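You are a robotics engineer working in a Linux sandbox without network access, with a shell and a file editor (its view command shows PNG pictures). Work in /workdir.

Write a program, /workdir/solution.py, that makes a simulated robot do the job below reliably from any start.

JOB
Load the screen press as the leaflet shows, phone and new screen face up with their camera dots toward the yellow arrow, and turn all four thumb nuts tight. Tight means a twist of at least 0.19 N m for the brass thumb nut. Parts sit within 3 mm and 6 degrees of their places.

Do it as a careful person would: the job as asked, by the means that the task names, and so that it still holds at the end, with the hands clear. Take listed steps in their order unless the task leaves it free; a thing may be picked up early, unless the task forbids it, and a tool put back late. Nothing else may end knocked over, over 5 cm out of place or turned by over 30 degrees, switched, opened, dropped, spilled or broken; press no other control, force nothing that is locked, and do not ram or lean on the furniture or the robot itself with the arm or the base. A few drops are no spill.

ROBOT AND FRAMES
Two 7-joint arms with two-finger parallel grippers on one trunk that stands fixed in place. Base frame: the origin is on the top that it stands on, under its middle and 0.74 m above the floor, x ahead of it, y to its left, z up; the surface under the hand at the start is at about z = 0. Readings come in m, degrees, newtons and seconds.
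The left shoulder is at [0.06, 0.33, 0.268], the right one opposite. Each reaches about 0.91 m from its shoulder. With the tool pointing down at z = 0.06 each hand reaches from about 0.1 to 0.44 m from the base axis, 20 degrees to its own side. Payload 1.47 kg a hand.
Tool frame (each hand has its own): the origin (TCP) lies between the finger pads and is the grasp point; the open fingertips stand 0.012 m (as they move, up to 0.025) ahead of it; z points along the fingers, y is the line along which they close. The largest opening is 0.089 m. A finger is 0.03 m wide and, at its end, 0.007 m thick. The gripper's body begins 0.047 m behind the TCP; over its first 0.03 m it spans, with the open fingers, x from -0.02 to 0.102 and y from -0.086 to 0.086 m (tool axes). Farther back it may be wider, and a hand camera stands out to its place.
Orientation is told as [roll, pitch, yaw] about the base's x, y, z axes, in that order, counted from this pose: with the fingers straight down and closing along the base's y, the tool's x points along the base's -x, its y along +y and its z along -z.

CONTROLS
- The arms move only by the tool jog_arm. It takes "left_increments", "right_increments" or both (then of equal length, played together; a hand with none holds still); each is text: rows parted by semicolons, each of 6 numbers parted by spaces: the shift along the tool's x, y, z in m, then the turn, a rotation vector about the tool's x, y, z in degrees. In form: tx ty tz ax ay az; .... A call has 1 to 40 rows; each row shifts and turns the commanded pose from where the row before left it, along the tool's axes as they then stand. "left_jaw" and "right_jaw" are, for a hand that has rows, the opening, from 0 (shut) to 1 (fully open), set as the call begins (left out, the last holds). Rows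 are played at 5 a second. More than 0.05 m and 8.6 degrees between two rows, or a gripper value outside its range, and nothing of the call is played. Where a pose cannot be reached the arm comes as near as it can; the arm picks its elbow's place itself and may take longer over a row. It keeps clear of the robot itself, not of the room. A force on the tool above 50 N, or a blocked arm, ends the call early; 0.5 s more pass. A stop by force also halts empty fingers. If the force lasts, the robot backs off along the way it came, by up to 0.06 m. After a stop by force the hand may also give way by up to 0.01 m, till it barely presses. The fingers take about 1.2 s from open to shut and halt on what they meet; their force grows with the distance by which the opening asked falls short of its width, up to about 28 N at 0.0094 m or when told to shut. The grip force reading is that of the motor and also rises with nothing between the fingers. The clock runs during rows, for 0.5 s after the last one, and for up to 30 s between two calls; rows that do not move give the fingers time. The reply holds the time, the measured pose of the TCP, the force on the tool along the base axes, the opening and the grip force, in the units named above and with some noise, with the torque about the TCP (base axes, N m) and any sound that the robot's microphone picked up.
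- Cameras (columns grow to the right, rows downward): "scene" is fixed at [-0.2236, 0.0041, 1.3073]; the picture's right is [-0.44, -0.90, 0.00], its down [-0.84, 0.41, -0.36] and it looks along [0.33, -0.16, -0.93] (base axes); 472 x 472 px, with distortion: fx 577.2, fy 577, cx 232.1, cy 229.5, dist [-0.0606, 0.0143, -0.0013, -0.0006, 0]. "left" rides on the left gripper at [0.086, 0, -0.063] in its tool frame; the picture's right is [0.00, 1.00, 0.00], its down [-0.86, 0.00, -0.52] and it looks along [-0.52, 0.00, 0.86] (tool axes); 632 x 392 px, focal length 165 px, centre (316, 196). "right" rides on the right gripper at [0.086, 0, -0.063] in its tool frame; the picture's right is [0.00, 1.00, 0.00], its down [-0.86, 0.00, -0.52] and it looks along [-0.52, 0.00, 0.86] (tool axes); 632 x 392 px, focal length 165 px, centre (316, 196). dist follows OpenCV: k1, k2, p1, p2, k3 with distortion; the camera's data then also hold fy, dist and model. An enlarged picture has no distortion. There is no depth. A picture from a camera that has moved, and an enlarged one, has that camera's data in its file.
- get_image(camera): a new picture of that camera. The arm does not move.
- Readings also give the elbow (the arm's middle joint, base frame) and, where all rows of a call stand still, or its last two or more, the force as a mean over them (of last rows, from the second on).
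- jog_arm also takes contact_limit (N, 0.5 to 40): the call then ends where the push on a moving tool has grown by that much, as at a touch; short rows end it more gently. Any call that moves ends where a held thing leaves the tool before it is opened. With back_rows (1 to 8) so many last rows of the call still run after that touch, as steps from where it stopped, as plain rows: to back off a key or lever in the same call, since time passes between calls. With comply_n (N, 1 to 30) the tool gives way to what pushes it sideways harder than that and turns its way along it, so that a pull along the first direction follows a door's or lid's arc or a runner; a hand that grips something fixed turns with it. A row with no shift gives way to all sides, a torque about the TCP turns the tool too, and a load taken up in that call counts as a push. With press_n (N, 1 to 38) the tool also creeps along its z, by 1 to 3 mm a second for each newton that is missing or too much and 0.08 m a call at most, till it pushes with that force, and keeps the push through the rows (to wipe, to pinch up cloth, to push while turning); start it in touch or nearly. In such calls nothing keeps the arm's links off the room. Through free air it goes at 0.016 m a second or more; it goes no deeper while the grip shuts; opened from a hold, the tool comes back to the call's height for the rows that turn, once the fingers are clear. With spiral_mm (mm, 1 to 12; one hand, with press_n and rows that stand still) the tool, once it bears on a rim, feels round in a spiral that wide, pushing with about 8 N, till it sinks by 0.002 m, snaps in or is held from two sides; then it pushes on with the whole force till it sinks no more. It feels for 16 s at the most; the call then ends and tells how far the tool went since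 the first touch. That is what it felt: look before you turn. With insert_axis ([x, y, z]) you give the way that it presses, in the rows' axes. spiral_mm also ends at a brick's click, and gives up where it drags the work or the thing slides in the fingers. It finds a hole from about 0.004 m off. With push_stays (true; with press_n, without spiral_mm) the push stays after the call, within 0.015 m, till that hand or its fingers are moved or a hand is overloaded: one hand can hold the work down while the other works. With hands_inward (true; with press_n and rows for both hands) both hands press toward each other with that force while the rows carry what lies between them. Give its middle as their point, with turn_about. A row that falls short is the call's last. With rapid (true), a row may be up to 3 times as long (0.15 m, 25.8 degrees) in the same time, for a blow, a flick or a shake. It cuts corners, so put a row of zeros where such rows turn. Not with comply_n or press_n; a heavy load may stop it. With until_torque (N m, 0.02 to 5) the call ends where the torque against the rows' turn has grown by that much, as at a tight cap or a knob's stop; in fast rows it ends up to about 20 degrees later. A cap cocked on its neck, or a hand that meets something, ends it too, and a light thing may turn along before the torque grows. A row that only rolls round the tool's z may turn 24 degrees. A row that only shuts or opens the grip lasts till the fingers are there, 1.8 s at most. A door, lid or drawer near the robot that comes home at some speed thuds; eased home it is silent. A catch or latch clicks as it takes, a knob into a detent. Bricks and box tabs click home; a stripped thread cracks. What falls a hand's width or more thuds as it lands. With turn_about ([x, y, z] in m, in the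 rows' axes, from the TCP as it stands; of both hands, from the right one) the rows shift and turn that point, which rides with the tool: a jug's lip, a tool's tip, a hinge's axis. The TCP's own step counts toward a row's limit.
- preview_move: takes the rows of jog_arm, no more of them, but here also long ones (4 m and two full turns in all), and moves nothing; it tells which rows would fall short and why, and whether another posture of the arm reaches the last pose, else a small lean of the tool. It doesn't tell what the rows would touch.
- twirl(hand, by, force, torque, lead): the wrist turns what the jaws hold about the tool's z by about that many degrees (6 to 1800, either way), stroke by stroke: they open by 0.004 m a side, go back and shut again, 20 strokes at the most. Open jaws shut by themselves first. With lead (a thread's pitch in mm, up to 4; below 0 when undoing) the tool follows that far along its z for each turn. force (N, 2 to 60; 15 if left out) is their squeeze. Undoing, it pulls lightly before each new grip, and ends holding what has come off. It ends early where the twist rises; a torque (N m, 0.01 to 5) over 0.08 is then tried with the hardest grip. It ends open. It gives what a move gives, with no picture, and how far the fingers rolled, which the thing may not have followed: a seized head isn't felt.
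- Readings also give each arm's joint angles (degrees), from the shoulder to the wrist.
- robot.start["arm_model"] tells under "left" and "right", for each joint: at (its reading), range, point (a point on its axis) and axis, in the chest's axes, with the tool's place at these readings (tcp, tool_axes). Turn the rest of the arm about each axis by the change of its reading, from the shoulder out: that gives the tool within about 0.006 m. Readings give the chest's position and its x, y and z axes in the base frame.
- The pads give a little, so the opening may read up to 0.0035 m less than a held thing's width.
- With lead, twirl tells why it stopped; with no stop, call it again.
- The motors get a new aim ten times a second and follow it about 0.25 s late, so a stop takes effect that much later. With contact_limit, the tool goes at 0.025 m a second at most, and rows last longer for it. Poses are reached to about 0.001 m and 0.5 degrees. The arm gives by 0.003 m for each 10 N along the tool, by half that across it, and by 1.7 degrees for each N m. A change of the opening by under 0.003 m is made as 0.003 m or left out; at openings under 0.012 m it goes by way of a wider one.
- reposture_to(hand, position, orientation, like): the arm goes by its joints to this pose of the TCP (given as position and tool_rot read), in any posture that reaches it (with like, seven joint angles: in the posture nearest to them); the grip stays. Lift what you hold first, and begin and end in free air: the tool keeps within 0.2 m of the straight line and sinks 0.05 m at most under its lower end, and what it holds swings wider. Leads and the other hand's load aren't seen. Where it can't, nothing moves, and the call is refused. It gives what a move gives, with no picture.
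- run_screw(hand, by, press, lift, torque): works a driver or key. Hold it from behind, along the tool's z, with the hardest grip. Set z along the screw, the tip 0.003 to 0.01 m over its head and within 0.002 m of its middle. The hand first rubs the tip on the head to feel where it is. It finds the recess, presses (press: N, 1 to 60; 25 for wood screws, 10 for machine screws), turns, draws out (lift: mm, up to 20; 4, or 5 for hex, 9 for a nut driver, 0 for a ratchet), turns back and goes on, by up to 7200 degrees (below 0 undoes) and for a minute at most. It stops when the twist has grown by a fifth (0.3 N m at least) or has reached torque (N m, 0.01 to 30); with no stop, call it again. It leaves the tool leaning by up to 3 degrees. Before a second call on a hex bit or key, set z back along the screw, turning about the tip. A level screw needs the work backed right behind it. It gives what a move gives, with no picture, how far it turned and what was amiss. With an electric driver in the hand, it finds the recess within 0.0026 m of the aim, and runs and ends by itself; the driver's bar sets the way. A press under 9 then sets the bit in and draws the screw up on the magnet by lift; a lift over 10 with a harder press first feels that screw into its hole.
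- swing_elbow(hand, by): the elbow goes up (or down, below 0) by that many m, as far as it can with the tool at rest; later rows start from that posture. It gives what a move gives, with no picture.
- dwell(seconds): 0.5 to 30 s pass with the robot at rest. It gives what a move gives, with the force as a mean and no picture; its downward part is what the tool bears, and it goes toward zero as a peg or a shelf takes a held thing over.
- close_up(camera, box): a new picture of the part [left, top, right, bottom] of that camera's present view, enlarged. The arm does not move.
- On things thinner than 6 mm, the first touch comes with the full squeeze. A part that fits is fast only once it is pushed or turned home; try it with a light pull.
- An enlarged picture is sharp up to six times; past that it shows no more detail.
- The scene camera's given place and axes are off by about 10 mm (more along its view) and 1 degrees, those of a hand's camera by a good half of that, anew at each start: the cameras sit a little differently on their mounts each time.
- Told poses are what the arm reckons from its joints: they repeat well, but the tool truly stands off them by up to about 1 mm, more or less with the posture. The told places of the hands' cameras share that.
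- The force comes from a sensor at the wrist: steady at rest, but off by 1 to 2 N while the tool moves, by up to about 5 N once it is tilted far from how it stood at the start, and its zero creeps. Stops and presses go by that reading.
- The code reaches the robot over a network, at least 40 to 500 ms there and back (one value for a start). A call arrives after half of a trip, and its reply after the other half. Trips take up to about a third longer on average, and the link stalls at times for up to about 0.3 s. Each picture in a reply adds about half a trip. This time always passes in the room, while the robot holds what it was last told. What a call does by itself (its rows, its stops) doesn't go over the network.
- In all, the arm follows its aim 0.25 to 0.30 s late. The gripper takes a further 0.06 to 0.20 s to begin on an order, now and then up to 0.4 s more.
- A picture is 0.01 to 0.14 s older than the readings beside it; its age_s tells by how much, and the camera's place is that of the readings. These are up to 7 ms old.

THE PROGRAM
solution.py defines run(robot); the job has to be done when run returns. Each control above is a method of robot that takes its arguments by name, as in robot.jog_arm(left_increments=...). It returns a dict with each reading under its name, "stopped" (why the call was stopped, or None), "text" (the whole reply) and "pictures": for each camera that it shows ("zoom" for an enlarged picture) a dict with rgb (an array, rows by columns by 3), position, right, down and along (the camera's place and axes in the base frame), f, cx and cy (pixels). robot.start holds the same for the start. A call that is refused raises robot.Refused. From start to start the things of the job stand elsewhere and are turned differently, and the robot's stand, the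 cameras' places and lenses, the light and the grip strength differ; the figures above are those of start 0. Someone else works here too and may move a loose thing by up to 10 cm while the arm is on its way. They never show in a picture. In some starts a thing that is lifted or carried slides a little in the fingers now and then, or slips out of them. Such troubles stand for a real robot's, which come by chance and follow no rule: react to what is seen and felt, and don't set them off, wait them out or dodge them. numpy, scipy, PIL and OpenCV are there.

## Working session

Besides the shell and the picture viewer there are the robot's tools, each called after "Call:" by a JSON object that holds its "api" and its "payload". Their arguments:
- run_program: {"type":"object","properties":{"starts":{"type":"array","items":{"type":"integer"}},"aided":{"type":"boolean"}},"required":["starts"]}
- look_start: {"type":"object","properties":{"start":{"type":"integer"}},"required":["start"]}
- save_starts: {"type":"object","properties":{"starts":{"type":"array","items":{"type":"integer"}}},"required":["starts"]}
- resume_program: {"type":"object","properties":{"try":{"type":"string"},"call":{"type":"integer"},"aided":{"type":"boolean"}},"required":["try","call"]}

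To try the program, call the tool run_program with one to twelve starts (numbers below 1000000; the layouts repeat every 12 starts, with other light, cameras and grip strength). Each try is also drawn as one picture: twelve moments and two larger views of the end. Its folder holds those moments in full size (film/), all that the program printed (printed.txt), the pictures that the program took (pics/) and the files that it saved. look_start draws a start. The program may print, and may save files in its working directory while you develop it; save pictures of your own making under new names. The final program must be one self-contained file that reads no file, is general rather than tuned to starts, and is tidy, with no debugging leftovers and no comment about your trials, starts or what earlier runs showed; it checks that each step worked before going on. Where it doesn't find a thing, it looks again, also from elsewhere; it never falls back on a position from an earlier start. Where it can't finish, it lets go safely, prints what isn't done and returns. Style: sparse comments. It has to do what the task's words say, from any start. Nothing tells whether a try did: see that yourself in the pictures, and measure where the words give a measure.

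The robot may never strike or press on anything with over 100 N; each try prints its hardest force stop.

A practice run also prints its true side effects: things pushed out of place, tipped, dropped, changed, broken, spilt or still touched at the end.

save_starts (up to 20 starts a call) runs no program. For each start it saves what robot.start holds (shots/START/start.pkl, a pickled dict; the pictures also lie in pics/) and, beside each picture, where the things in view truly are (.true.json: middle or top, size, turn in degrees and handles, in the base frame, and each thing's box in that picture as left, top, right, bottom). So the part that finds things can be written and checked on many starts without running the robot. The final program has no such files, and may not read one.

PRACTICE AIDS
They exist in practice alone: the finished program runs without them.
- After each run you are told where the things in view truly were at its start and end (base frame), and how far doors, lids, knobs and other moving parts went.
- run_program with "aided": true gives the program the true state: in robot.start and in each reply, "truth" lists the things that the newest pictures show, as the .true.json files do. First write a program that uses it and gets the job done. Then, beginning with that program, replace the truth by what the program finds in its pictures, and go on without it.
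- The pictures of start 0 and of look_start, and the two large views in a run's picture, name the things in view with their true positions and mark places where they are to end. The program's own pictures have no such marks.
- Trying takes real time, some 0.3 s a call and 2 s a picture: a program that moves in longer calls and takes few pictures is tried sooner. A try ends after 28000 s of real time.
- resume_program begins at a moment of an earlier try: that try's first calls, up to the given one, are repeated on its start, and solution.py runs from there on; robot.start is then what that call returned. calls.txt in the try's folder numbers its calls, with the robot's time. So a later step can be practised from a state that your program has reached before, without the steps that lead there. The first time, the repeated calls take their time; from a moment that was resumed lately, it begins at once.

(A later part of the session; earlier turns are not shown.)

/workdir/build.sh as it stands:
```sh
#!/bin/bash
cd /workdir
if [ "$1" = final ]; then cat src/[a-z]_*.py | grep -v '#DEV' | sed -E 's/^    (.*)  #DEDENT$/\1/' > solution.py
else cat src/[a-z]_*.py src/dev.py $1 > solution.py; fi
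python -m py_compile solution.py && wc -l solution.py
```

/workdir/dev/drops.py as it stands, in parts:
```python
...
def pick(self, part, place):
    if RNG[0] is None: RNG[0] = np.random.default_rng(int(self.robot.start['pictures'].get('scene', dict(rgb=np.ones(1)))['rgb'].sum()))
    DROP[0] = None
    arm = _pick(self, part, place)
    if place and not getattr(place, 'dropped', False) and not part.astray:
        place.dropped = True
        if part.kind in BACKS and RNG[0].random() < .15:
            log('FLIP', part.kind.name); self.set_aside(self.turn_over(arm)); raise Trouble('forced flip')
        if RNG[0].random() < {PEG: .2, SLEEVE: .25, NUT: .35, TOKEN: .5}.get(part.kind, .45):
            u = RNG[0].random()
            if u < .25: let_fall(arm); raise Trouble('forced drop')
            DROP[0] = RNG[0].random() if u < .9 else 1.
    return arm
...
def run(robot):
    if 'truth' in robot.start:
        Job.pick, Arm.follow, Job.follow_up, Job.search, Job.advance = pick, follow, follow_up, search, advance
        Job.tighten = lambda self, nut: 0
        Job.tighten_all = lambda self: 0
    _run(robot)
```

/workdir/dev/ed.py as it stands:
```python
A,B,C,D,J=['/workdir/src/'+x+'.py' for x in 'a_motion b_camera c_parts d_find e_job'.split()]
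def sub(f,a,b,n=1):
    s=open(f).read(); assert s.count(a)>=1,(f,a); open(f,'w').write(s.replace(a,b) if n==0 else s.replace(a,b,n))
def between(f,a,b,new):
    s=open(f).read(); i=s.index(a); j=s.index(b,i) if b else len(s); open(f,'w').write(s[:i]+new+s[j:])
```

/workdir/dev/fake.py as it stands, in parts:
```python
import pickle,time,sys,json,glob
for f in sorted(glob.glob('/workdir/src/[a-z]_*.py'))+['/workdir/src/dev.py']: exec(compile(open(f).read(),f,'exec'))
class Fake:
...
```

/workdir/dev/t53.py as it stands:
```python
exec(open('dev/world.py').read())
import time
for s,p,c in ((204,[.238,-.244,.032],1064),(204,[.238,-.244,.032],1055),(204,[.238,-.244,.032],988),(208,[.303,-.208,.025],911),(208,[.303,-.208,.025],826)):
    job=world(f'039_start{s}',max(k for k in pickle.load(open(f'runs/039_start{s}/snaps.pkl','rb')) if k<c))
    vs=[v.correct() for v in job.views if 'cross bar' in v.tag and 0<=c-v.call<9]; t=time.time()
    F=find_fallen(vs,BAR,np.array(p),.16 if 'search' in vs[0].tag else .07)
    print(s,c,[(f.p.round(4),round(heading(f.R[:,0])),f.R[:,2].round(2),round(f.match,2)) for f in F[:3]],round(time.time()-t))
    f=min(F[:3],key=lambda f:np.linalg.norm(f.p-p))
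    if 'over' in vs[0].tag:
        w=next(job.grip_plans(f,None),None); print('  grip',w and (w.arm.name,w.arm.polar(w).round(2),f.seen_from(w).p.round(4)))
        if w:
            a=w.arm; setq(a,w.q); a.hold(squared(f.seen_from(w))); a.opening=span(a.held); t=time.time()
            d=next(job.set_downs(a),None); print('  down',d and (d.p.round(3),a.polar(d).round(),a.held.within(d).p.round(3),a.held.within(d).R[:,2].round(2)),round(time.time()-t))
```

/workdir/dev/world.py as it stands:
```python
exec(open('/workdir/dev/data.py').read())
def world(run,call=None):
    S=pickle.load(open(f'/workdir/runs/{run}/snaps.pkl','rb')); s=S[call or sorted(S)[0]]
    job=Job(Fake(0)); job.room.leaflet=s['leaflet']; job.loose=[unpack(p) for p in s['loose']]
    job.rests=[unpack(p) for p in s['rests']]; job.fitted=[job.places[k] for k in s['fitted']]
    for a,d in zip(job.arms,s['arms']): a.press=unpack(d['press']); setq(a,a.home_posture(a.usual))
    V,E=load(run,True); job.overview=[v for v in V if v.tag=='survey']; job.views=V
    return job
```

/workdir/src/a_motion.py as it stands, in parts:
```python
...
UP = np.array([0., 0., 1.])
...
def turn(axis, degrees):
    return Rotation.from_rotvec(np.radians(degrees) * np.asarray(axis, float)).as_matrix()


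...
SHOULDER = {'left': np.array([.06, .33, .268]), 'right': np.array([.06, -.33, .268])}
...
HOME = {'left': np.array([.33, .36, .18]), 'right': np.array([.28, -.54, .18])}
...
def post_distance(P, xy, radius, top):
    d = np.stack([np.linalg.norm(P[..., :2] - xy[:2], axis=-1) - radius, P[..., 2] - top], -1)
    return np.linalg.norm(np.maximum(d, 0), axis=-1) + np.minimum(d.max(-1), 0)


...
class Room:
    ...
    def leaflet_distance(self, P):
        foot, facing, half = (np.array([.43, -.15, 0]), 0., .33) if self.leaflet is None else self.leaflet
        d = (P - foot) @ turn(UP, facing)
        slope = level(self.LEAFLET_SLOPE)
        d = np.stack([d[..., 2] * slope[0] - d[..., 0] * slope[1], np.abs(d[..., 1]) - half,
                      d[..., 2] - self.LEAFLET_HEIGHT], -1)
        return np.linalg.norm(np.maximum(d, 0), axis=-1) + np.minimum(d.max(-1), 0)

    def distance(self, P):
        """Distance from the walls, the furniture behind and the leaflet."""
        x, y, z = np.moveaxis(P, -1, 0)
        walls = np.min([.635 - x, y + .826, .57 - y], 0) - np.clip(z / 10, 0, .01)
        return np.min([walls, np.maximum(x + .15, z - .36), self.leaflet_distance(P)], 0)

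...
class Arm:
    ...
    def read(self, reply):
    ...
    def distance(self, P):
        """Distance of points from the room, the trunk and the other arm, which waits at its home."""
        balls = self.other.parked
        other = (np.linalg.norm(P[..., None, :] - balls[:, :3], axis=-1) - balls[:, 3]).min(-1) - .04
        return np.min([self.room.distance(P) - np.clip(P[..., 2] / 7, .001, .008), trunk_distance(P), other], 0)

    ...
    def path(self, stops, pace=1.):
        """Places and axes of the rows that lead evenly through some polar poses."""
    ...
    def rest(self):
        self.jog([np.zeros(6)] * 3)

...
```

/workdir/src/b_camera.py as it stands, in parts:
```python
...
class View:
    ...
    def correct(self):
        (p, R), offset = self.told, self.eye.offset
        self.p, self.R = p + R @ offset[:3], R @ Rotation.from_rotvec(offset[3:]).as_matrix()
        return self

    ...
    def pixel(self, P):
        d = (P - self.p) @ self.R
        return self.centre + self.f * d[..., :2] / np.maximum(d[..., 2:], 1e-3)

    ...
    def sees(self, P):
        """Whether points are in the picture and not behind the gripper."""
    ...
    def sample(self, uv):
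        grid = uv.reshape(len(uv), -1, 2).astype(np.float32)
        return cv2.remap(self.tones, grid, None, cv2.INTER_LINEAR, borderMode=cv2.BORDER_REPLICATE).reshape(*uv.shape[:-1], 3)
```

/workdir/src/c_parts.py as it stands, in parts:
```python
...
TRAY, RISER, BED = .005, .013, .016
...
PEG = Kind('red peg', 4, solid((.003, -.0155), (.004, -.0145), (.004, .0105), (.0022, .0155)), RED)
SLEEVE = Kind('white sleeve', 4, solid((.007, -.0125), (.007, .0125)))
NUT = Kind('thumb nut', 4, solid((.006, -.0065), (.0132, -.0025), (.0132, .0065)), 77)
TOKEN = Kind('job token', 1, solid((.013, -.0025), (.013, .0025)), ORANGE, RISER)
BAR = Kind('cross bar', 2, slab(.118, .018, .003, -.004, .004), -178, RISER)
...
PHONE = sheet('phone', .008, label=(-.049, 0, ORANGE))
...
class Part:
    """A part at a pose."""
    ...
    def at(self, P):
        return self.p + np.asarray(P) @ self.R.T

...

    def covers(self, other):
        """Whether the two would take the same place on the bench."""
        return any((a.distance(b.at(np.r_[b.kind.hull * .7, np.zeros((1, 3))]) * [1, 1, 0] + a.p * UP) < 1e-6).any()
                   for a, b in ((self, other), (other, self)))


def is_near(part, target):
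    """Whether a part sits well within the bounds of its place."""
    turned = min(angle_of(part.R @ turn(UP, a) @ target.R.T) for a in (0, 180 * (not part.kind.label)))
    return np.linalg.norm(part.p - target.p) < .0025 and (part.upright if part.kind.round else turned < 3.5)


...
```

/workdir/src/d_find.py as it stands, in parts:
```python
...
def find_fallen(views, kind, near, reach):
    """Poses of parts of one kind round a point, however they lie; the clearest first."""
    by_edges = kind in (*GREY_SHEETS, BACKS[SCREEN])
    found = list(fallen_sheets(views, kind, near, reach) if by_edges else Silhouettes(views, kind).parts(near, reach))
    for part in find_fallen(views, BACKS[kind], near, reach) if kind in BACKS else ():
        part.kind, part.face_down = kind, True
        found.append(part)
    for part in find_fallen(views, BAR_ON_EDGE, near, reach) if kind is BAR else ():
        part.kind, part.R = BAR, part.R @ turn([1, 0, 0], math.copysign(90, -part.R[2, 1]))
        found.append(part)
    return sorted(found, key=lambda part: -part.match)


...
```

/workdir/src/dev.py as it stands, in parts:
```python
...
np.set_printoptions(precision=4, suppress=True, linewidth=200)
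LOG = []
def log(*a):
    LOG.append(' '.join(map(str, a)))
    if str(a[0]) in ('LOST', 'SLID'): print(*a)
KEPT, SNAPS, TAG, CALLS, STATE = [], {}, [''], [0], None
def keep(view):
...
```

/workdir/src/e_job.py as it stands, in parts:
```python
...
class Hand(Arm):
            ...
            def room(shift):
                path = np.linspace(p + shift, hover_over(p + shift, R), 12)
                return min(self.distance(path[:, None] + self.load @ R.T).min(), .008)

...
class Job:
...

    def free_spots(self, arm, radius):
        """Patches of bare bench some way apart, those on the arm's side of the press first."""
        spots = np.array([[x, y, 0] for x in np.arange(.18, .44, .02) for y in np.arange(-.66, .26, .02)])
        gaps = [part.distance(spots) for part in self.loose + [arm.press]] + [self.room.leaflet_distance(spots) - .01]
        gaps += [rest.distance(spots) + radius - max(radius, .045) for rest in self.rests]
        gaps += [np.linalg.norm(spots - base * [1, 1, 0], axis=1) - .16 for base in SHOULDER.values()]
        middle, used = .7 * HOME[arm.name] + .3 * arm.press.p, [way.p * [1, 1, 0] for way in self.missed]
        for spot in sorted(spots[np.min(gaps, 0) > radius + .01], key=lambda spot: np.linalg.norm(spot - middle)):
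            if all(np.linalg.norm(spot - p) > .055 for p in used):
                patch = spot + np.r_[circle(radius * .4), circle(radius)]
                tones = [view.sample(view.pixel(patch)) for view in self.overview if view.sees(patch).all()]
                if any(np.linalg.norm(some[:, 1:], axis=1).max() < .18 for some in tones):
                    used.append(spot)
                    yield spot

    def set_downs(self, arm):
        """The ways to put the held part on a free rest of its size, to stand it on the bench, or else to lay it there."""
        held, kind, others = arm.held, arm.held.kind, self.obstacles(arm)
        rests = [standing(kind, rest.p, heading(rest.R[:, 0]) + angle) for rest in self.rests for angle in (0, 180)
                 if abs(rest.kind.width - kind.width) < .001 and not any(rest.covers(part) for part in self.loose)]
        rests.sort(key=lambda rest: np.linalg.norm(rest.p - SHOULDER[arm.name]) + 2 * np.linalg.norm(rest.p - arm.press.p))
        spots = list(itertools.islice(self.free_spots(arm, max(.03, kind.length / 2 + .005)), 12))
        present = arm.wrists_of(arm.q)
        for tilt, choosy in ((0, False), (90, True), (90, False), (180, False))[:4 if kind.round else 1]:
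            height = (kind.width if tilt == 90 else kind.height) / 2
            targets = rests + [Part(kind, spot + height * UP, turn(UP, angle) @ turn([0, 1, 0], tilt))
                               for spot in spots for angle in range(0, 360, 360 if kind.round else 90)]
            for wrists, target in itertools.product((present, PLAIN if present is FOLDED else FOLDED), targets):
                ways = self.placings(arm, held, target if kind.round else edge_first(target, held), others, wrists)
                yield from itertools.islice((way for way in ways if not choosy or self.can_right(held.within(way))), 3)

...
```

```bash
cd /workdir && cat > /tmp/e4.py <<'EOF'
import sys; sys.path.insert(0,'/workdir/dev')
from ed import *
between(C,"    def covers(self, other):","\n\ndef is_near",'''    def share_of(self, other):
        """How much of another part's place on the bench this one takes."""
        P = other.at(np.r_[other.kind.hull * .7, np.zeros((1, 3))])
        return (self.distance(P * [1, 1, 0] + self.p * UP) < 1e-6).mean()

    def covers(self, other):
        return self.share_of(other) + other.share_of(self) > 0
''')
sub(D,"    return sorted(found, key=lambda part: -part.match)\n","""    found.sort(key=lambda part: -part.match)
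    return [part for k, part in enumerate(found) if kind.round or all(other.share_of(part) < .45 for other in found[:k])]
""")
between(J,"    def free_spots(self, arm, radius):","    def set_downs",'''    def is_bare(self, patch):
        """Whether some points lie on open bench, away from the robot's columns and off the trays."""
        gaps = [part.distance(patch) for part in self.loose + [self.left.press]] + [self.room.leaflet_distance(patch) - .01]
        gaps += [rest.distance(patch + RISER * UP) - .004 for rest in self.rests]
        gaps += [post_distance(patch, base, .15, 1) for base in SHOULDER.values()]
        tones = (view.sample(view.pixel(patch)) for view in self.overview if view.sees(patch).all())
        return np.min(gaps) > .008 and any((np.linalg.norm(some[:, 1:], axis=1) > .18).mean() < .03 for some in tones)

    def free_spots(self, arm, kind):
        """Places and headings for a part on the bench some way apart, those on the arm's side of the press first."""
        grid = np.array([[x, y, 0] for x in np.linspace(-1, 1, 13) for y in np.linspace(-1, 1, 7)])
        grid *= np.maximum([kind.length / 2 + .005, kind.width / 2 + .018, 0], .028)
        spots = [np.array([x, y, 0]) for x in np.arange(.18, .44, .02) for y in np.arange(-.66, .26, .02)]
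        middle, used = .7 * HOME[arm.name] + .3 * arm.press.p, [way.p * [1, 1, 0] for way in self.missed]
        spots.sort(key=lambda spot: np.linalg.norm(spot - middle))
        for spot, angle in itertools.product(spots, (0,) if kind.round else (0, 90)):
            if all(np.linalg.norm(spot - p) > .055 for p in used) and self.is_bare(spot + grid @ turn(UP, angle)):
                used.append(spot)
                yield spot, angle

''')
sub(J,"self.free_spots(arm, max(.03, kind.length / 2 + .005)), 12)","self.free_spots(arm, kind), 12)")
sub(J,"""            targets = rests + [Part(kind, spot + height * UP, turn(UP, angle) @ turn([0, 1, 0], tilt))
                               for spot in spots for angle in range(0, 360, 360 if kind.round else 90)]
""","""            targets = rests + [Part(kind, spot + height * UP, turn(UP, angle + back) @ turn([0, 1, 0], tilt))
                               for spot, angle in spots for back in (0, 180)[:1 if kind.round else 2]]
""")
EOF
python /tmp/e4.py; ./build.sh
cat > dev/t54.py <<'EOF'
exec(open('dev/world.py').read())
import time
for s in range(200+int(sys.argv[1]),212,3):
    job=world(f'039_start{s}')
    for v in job.overview: v.correct()
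    out=[]
    for kind in (SLEEVE,BAR,PHONE):
        t=time.time(); S=list(itertools.islice(job.free_spots(job.right,kind),40))
        out.append(f'{kind.name[-5:]} R{sum(p[1]<-.2 for p,a in S)} L{sum(p[1]>=-.2 for p,a in S)} {time.time()-t:.1f}s')
    print(s,out,flush=True)
EOF
for k in 0 1 2; do python dev/t54.py $k & done; wait; python dev/t53.py | sed 's/array//g;s/np.float64//g'
```

```text
2124 solution.py
202 ['leeve R9 L9 0.8s', 's bar R7 L6 1.3s', 'phone R6 L3 1.9s']
200 ['leeve R12 L9 0.8s', 's bar R10 L8 1.6s', 'phone R7 L4 1.8s']
201 ['leeve R13 L10 0.9s', 's bar R10 L6 1.8s', 'phone R8 L3 1.8s']
203 ['leeve R13 L7 0.9s', 's bar R13 L4 1.2s', 'phone R7 L3 1.5s']
205 ['leeve R11 L6 0.8s', 's bar R9 L4 1.8s', 'phone R7 L4 1.8s']
204 ['leeve R13 L8 1.1s', 's bar R12 L7 1.9s', 'phone R7 L3 1.5s']
206 ['leeve R12 L11 1.0s', 's bar R11 L10 1.6s', 'phone R9 L5 1.4s']
208 ['leeve R10 L8 1.1s', 's bar R9 L6 1.6s', 'phone R8 L4 1.8s']
207 ['leeve R15 L10 1.3s', 's bar R12 L6 1.7s', 'phone R7 L2 2.0s']
209 ['leeve R11 L9 1.0s', 's bar R10 L5 1.8s', 'phone R6 L4 1.6s']
211 ['leeve R9 L10 0.8s', 's bar R9 L7 1.5s', 'phone R6 L3 1.1s']
210 ['leeve R11 L11 0.7s', 's bar R11 L7 1.2s', 'phone R9 L5 1.5s']
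204 1064 [(([ 0.1876, -0.1734,  0.043 ]), -90, ([0., 0., 1.]), (0.52)), (([ 0.2389, -0.2451,  0.0304]), -137, ([-0.72,  0.67,  0.21]), (0.46)), (([ 0.2362, -0.2438,  0.0326]), 42, ([-0.21, -0.19,  0.96]), (0.33))] 3
  grip ('right', ([ 26.48,   0.2 ,   0.06,  42.47,  11.2 , -12.23]), ([-0.012,  0.   ,  0.022]))
  down (([ 0.312, -0.346,  0.039]), ([ -4.,   0.,   0., -90.,   0.,  -0.]), ([ 0.312, -0.334,  0.017]), ([-0., -0.,  1.])) 0
204 1055 [(([ 0.1873, -0.1727,  0.0425]), 90, ([0., 0., 1.]), (0.64)), (([ 0.2395, -0.2475,  0.0273]), -139, ([ 0.1 , -0.45,  0.89]), (0.56)), (([ 0.2385, -0.2438,  0.0307]), 44, ([-0.25, -0.24,  0.94]), (0.56))] 3
204 988 [(([ 0.3119, -0.3339,  0.0134]), 90, ([0., 0., 1.]), (0.74)), (([ 0.245 , -0.2437,  0.0277]), -137, ([ 0.66, -0.75,  0.06]), (0.47)), (([ 0.263 , -0.2237,  0.0388]), -138, ([-0.69,  0.68,  0.24]), (0.35))] 4
208 911 [(([ 0.3047, -0.2069,  0.0261]), -106, ([ 0.96, -0.28,  0.09]), (0.55)), (([ 0.3017, -0.2366,  0.009 ]), -106, ([0., 0., 1.]), (0.18))] 3
  grip ('right', ([  28.78,    0.28,    0.05, -106.39,   -1.83,   -4.91]), ([0.012 , 0.    , 0.0218]))
  down (([0.308, 0.102, 0.022]), ([60.,  0.,  0., -0., 58.,  0.]), ([0.32 , 0.12 , 0.011]), ([-0.  ,  0.53,  0.85])) 1
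208 826 [(([ 0.3056, -0.2051,  0.0292]), -106, ([ 0.96, -0.27,  0.  ]), (0.61)), (([ 0.1939, -0.1702,  0.0505]), -90, ([0., 0., 1.]), (0.45)), (([ 0.3107, -0.1951, -0.005 ]), 74, ([0., 0., 1.]), (0.25))] 3
```

```bash
cd /workdir && python - <<'EOF'
import sys; sys.path.insert(0,'/workdir/dev')
from ed import *
sub('/workdir/dev/drops.py',"{PEG: .2, SLEEVE: .25, NUT: .35, TOKEN: .5}.get(part.kind, .45)","{PEG: .15, SLEEVE: .2, NUT: .3, TOKEN: .6, BAR: .7}.get(part.kind, .55)")
sub('/workdir/dev/drops.py',"if u < .25:","if u < .12:")
sub('/workdir/dev/drops.py',"> 1300","> 1500")
sub('/workdir/src/dev.py',"    if str(a[0]) in ('LOST', 'SLID'): print(*a)\n","    if str(a[0]) == 'LOST' and not HARNESS: print(*a)\n")
sub('/workdir/src/dev.py',"LOG = []\n","LOG, HARNESS = [], []\n")
sub('/workdir/dev/drops.py',"    if 'truth' in robot.start:\n","    if 'truth' in robot.start:\n        HARNESS.append(1)\n")
EOF
./build.sh dev/drops.py
```

```text
2175 solution.py
```

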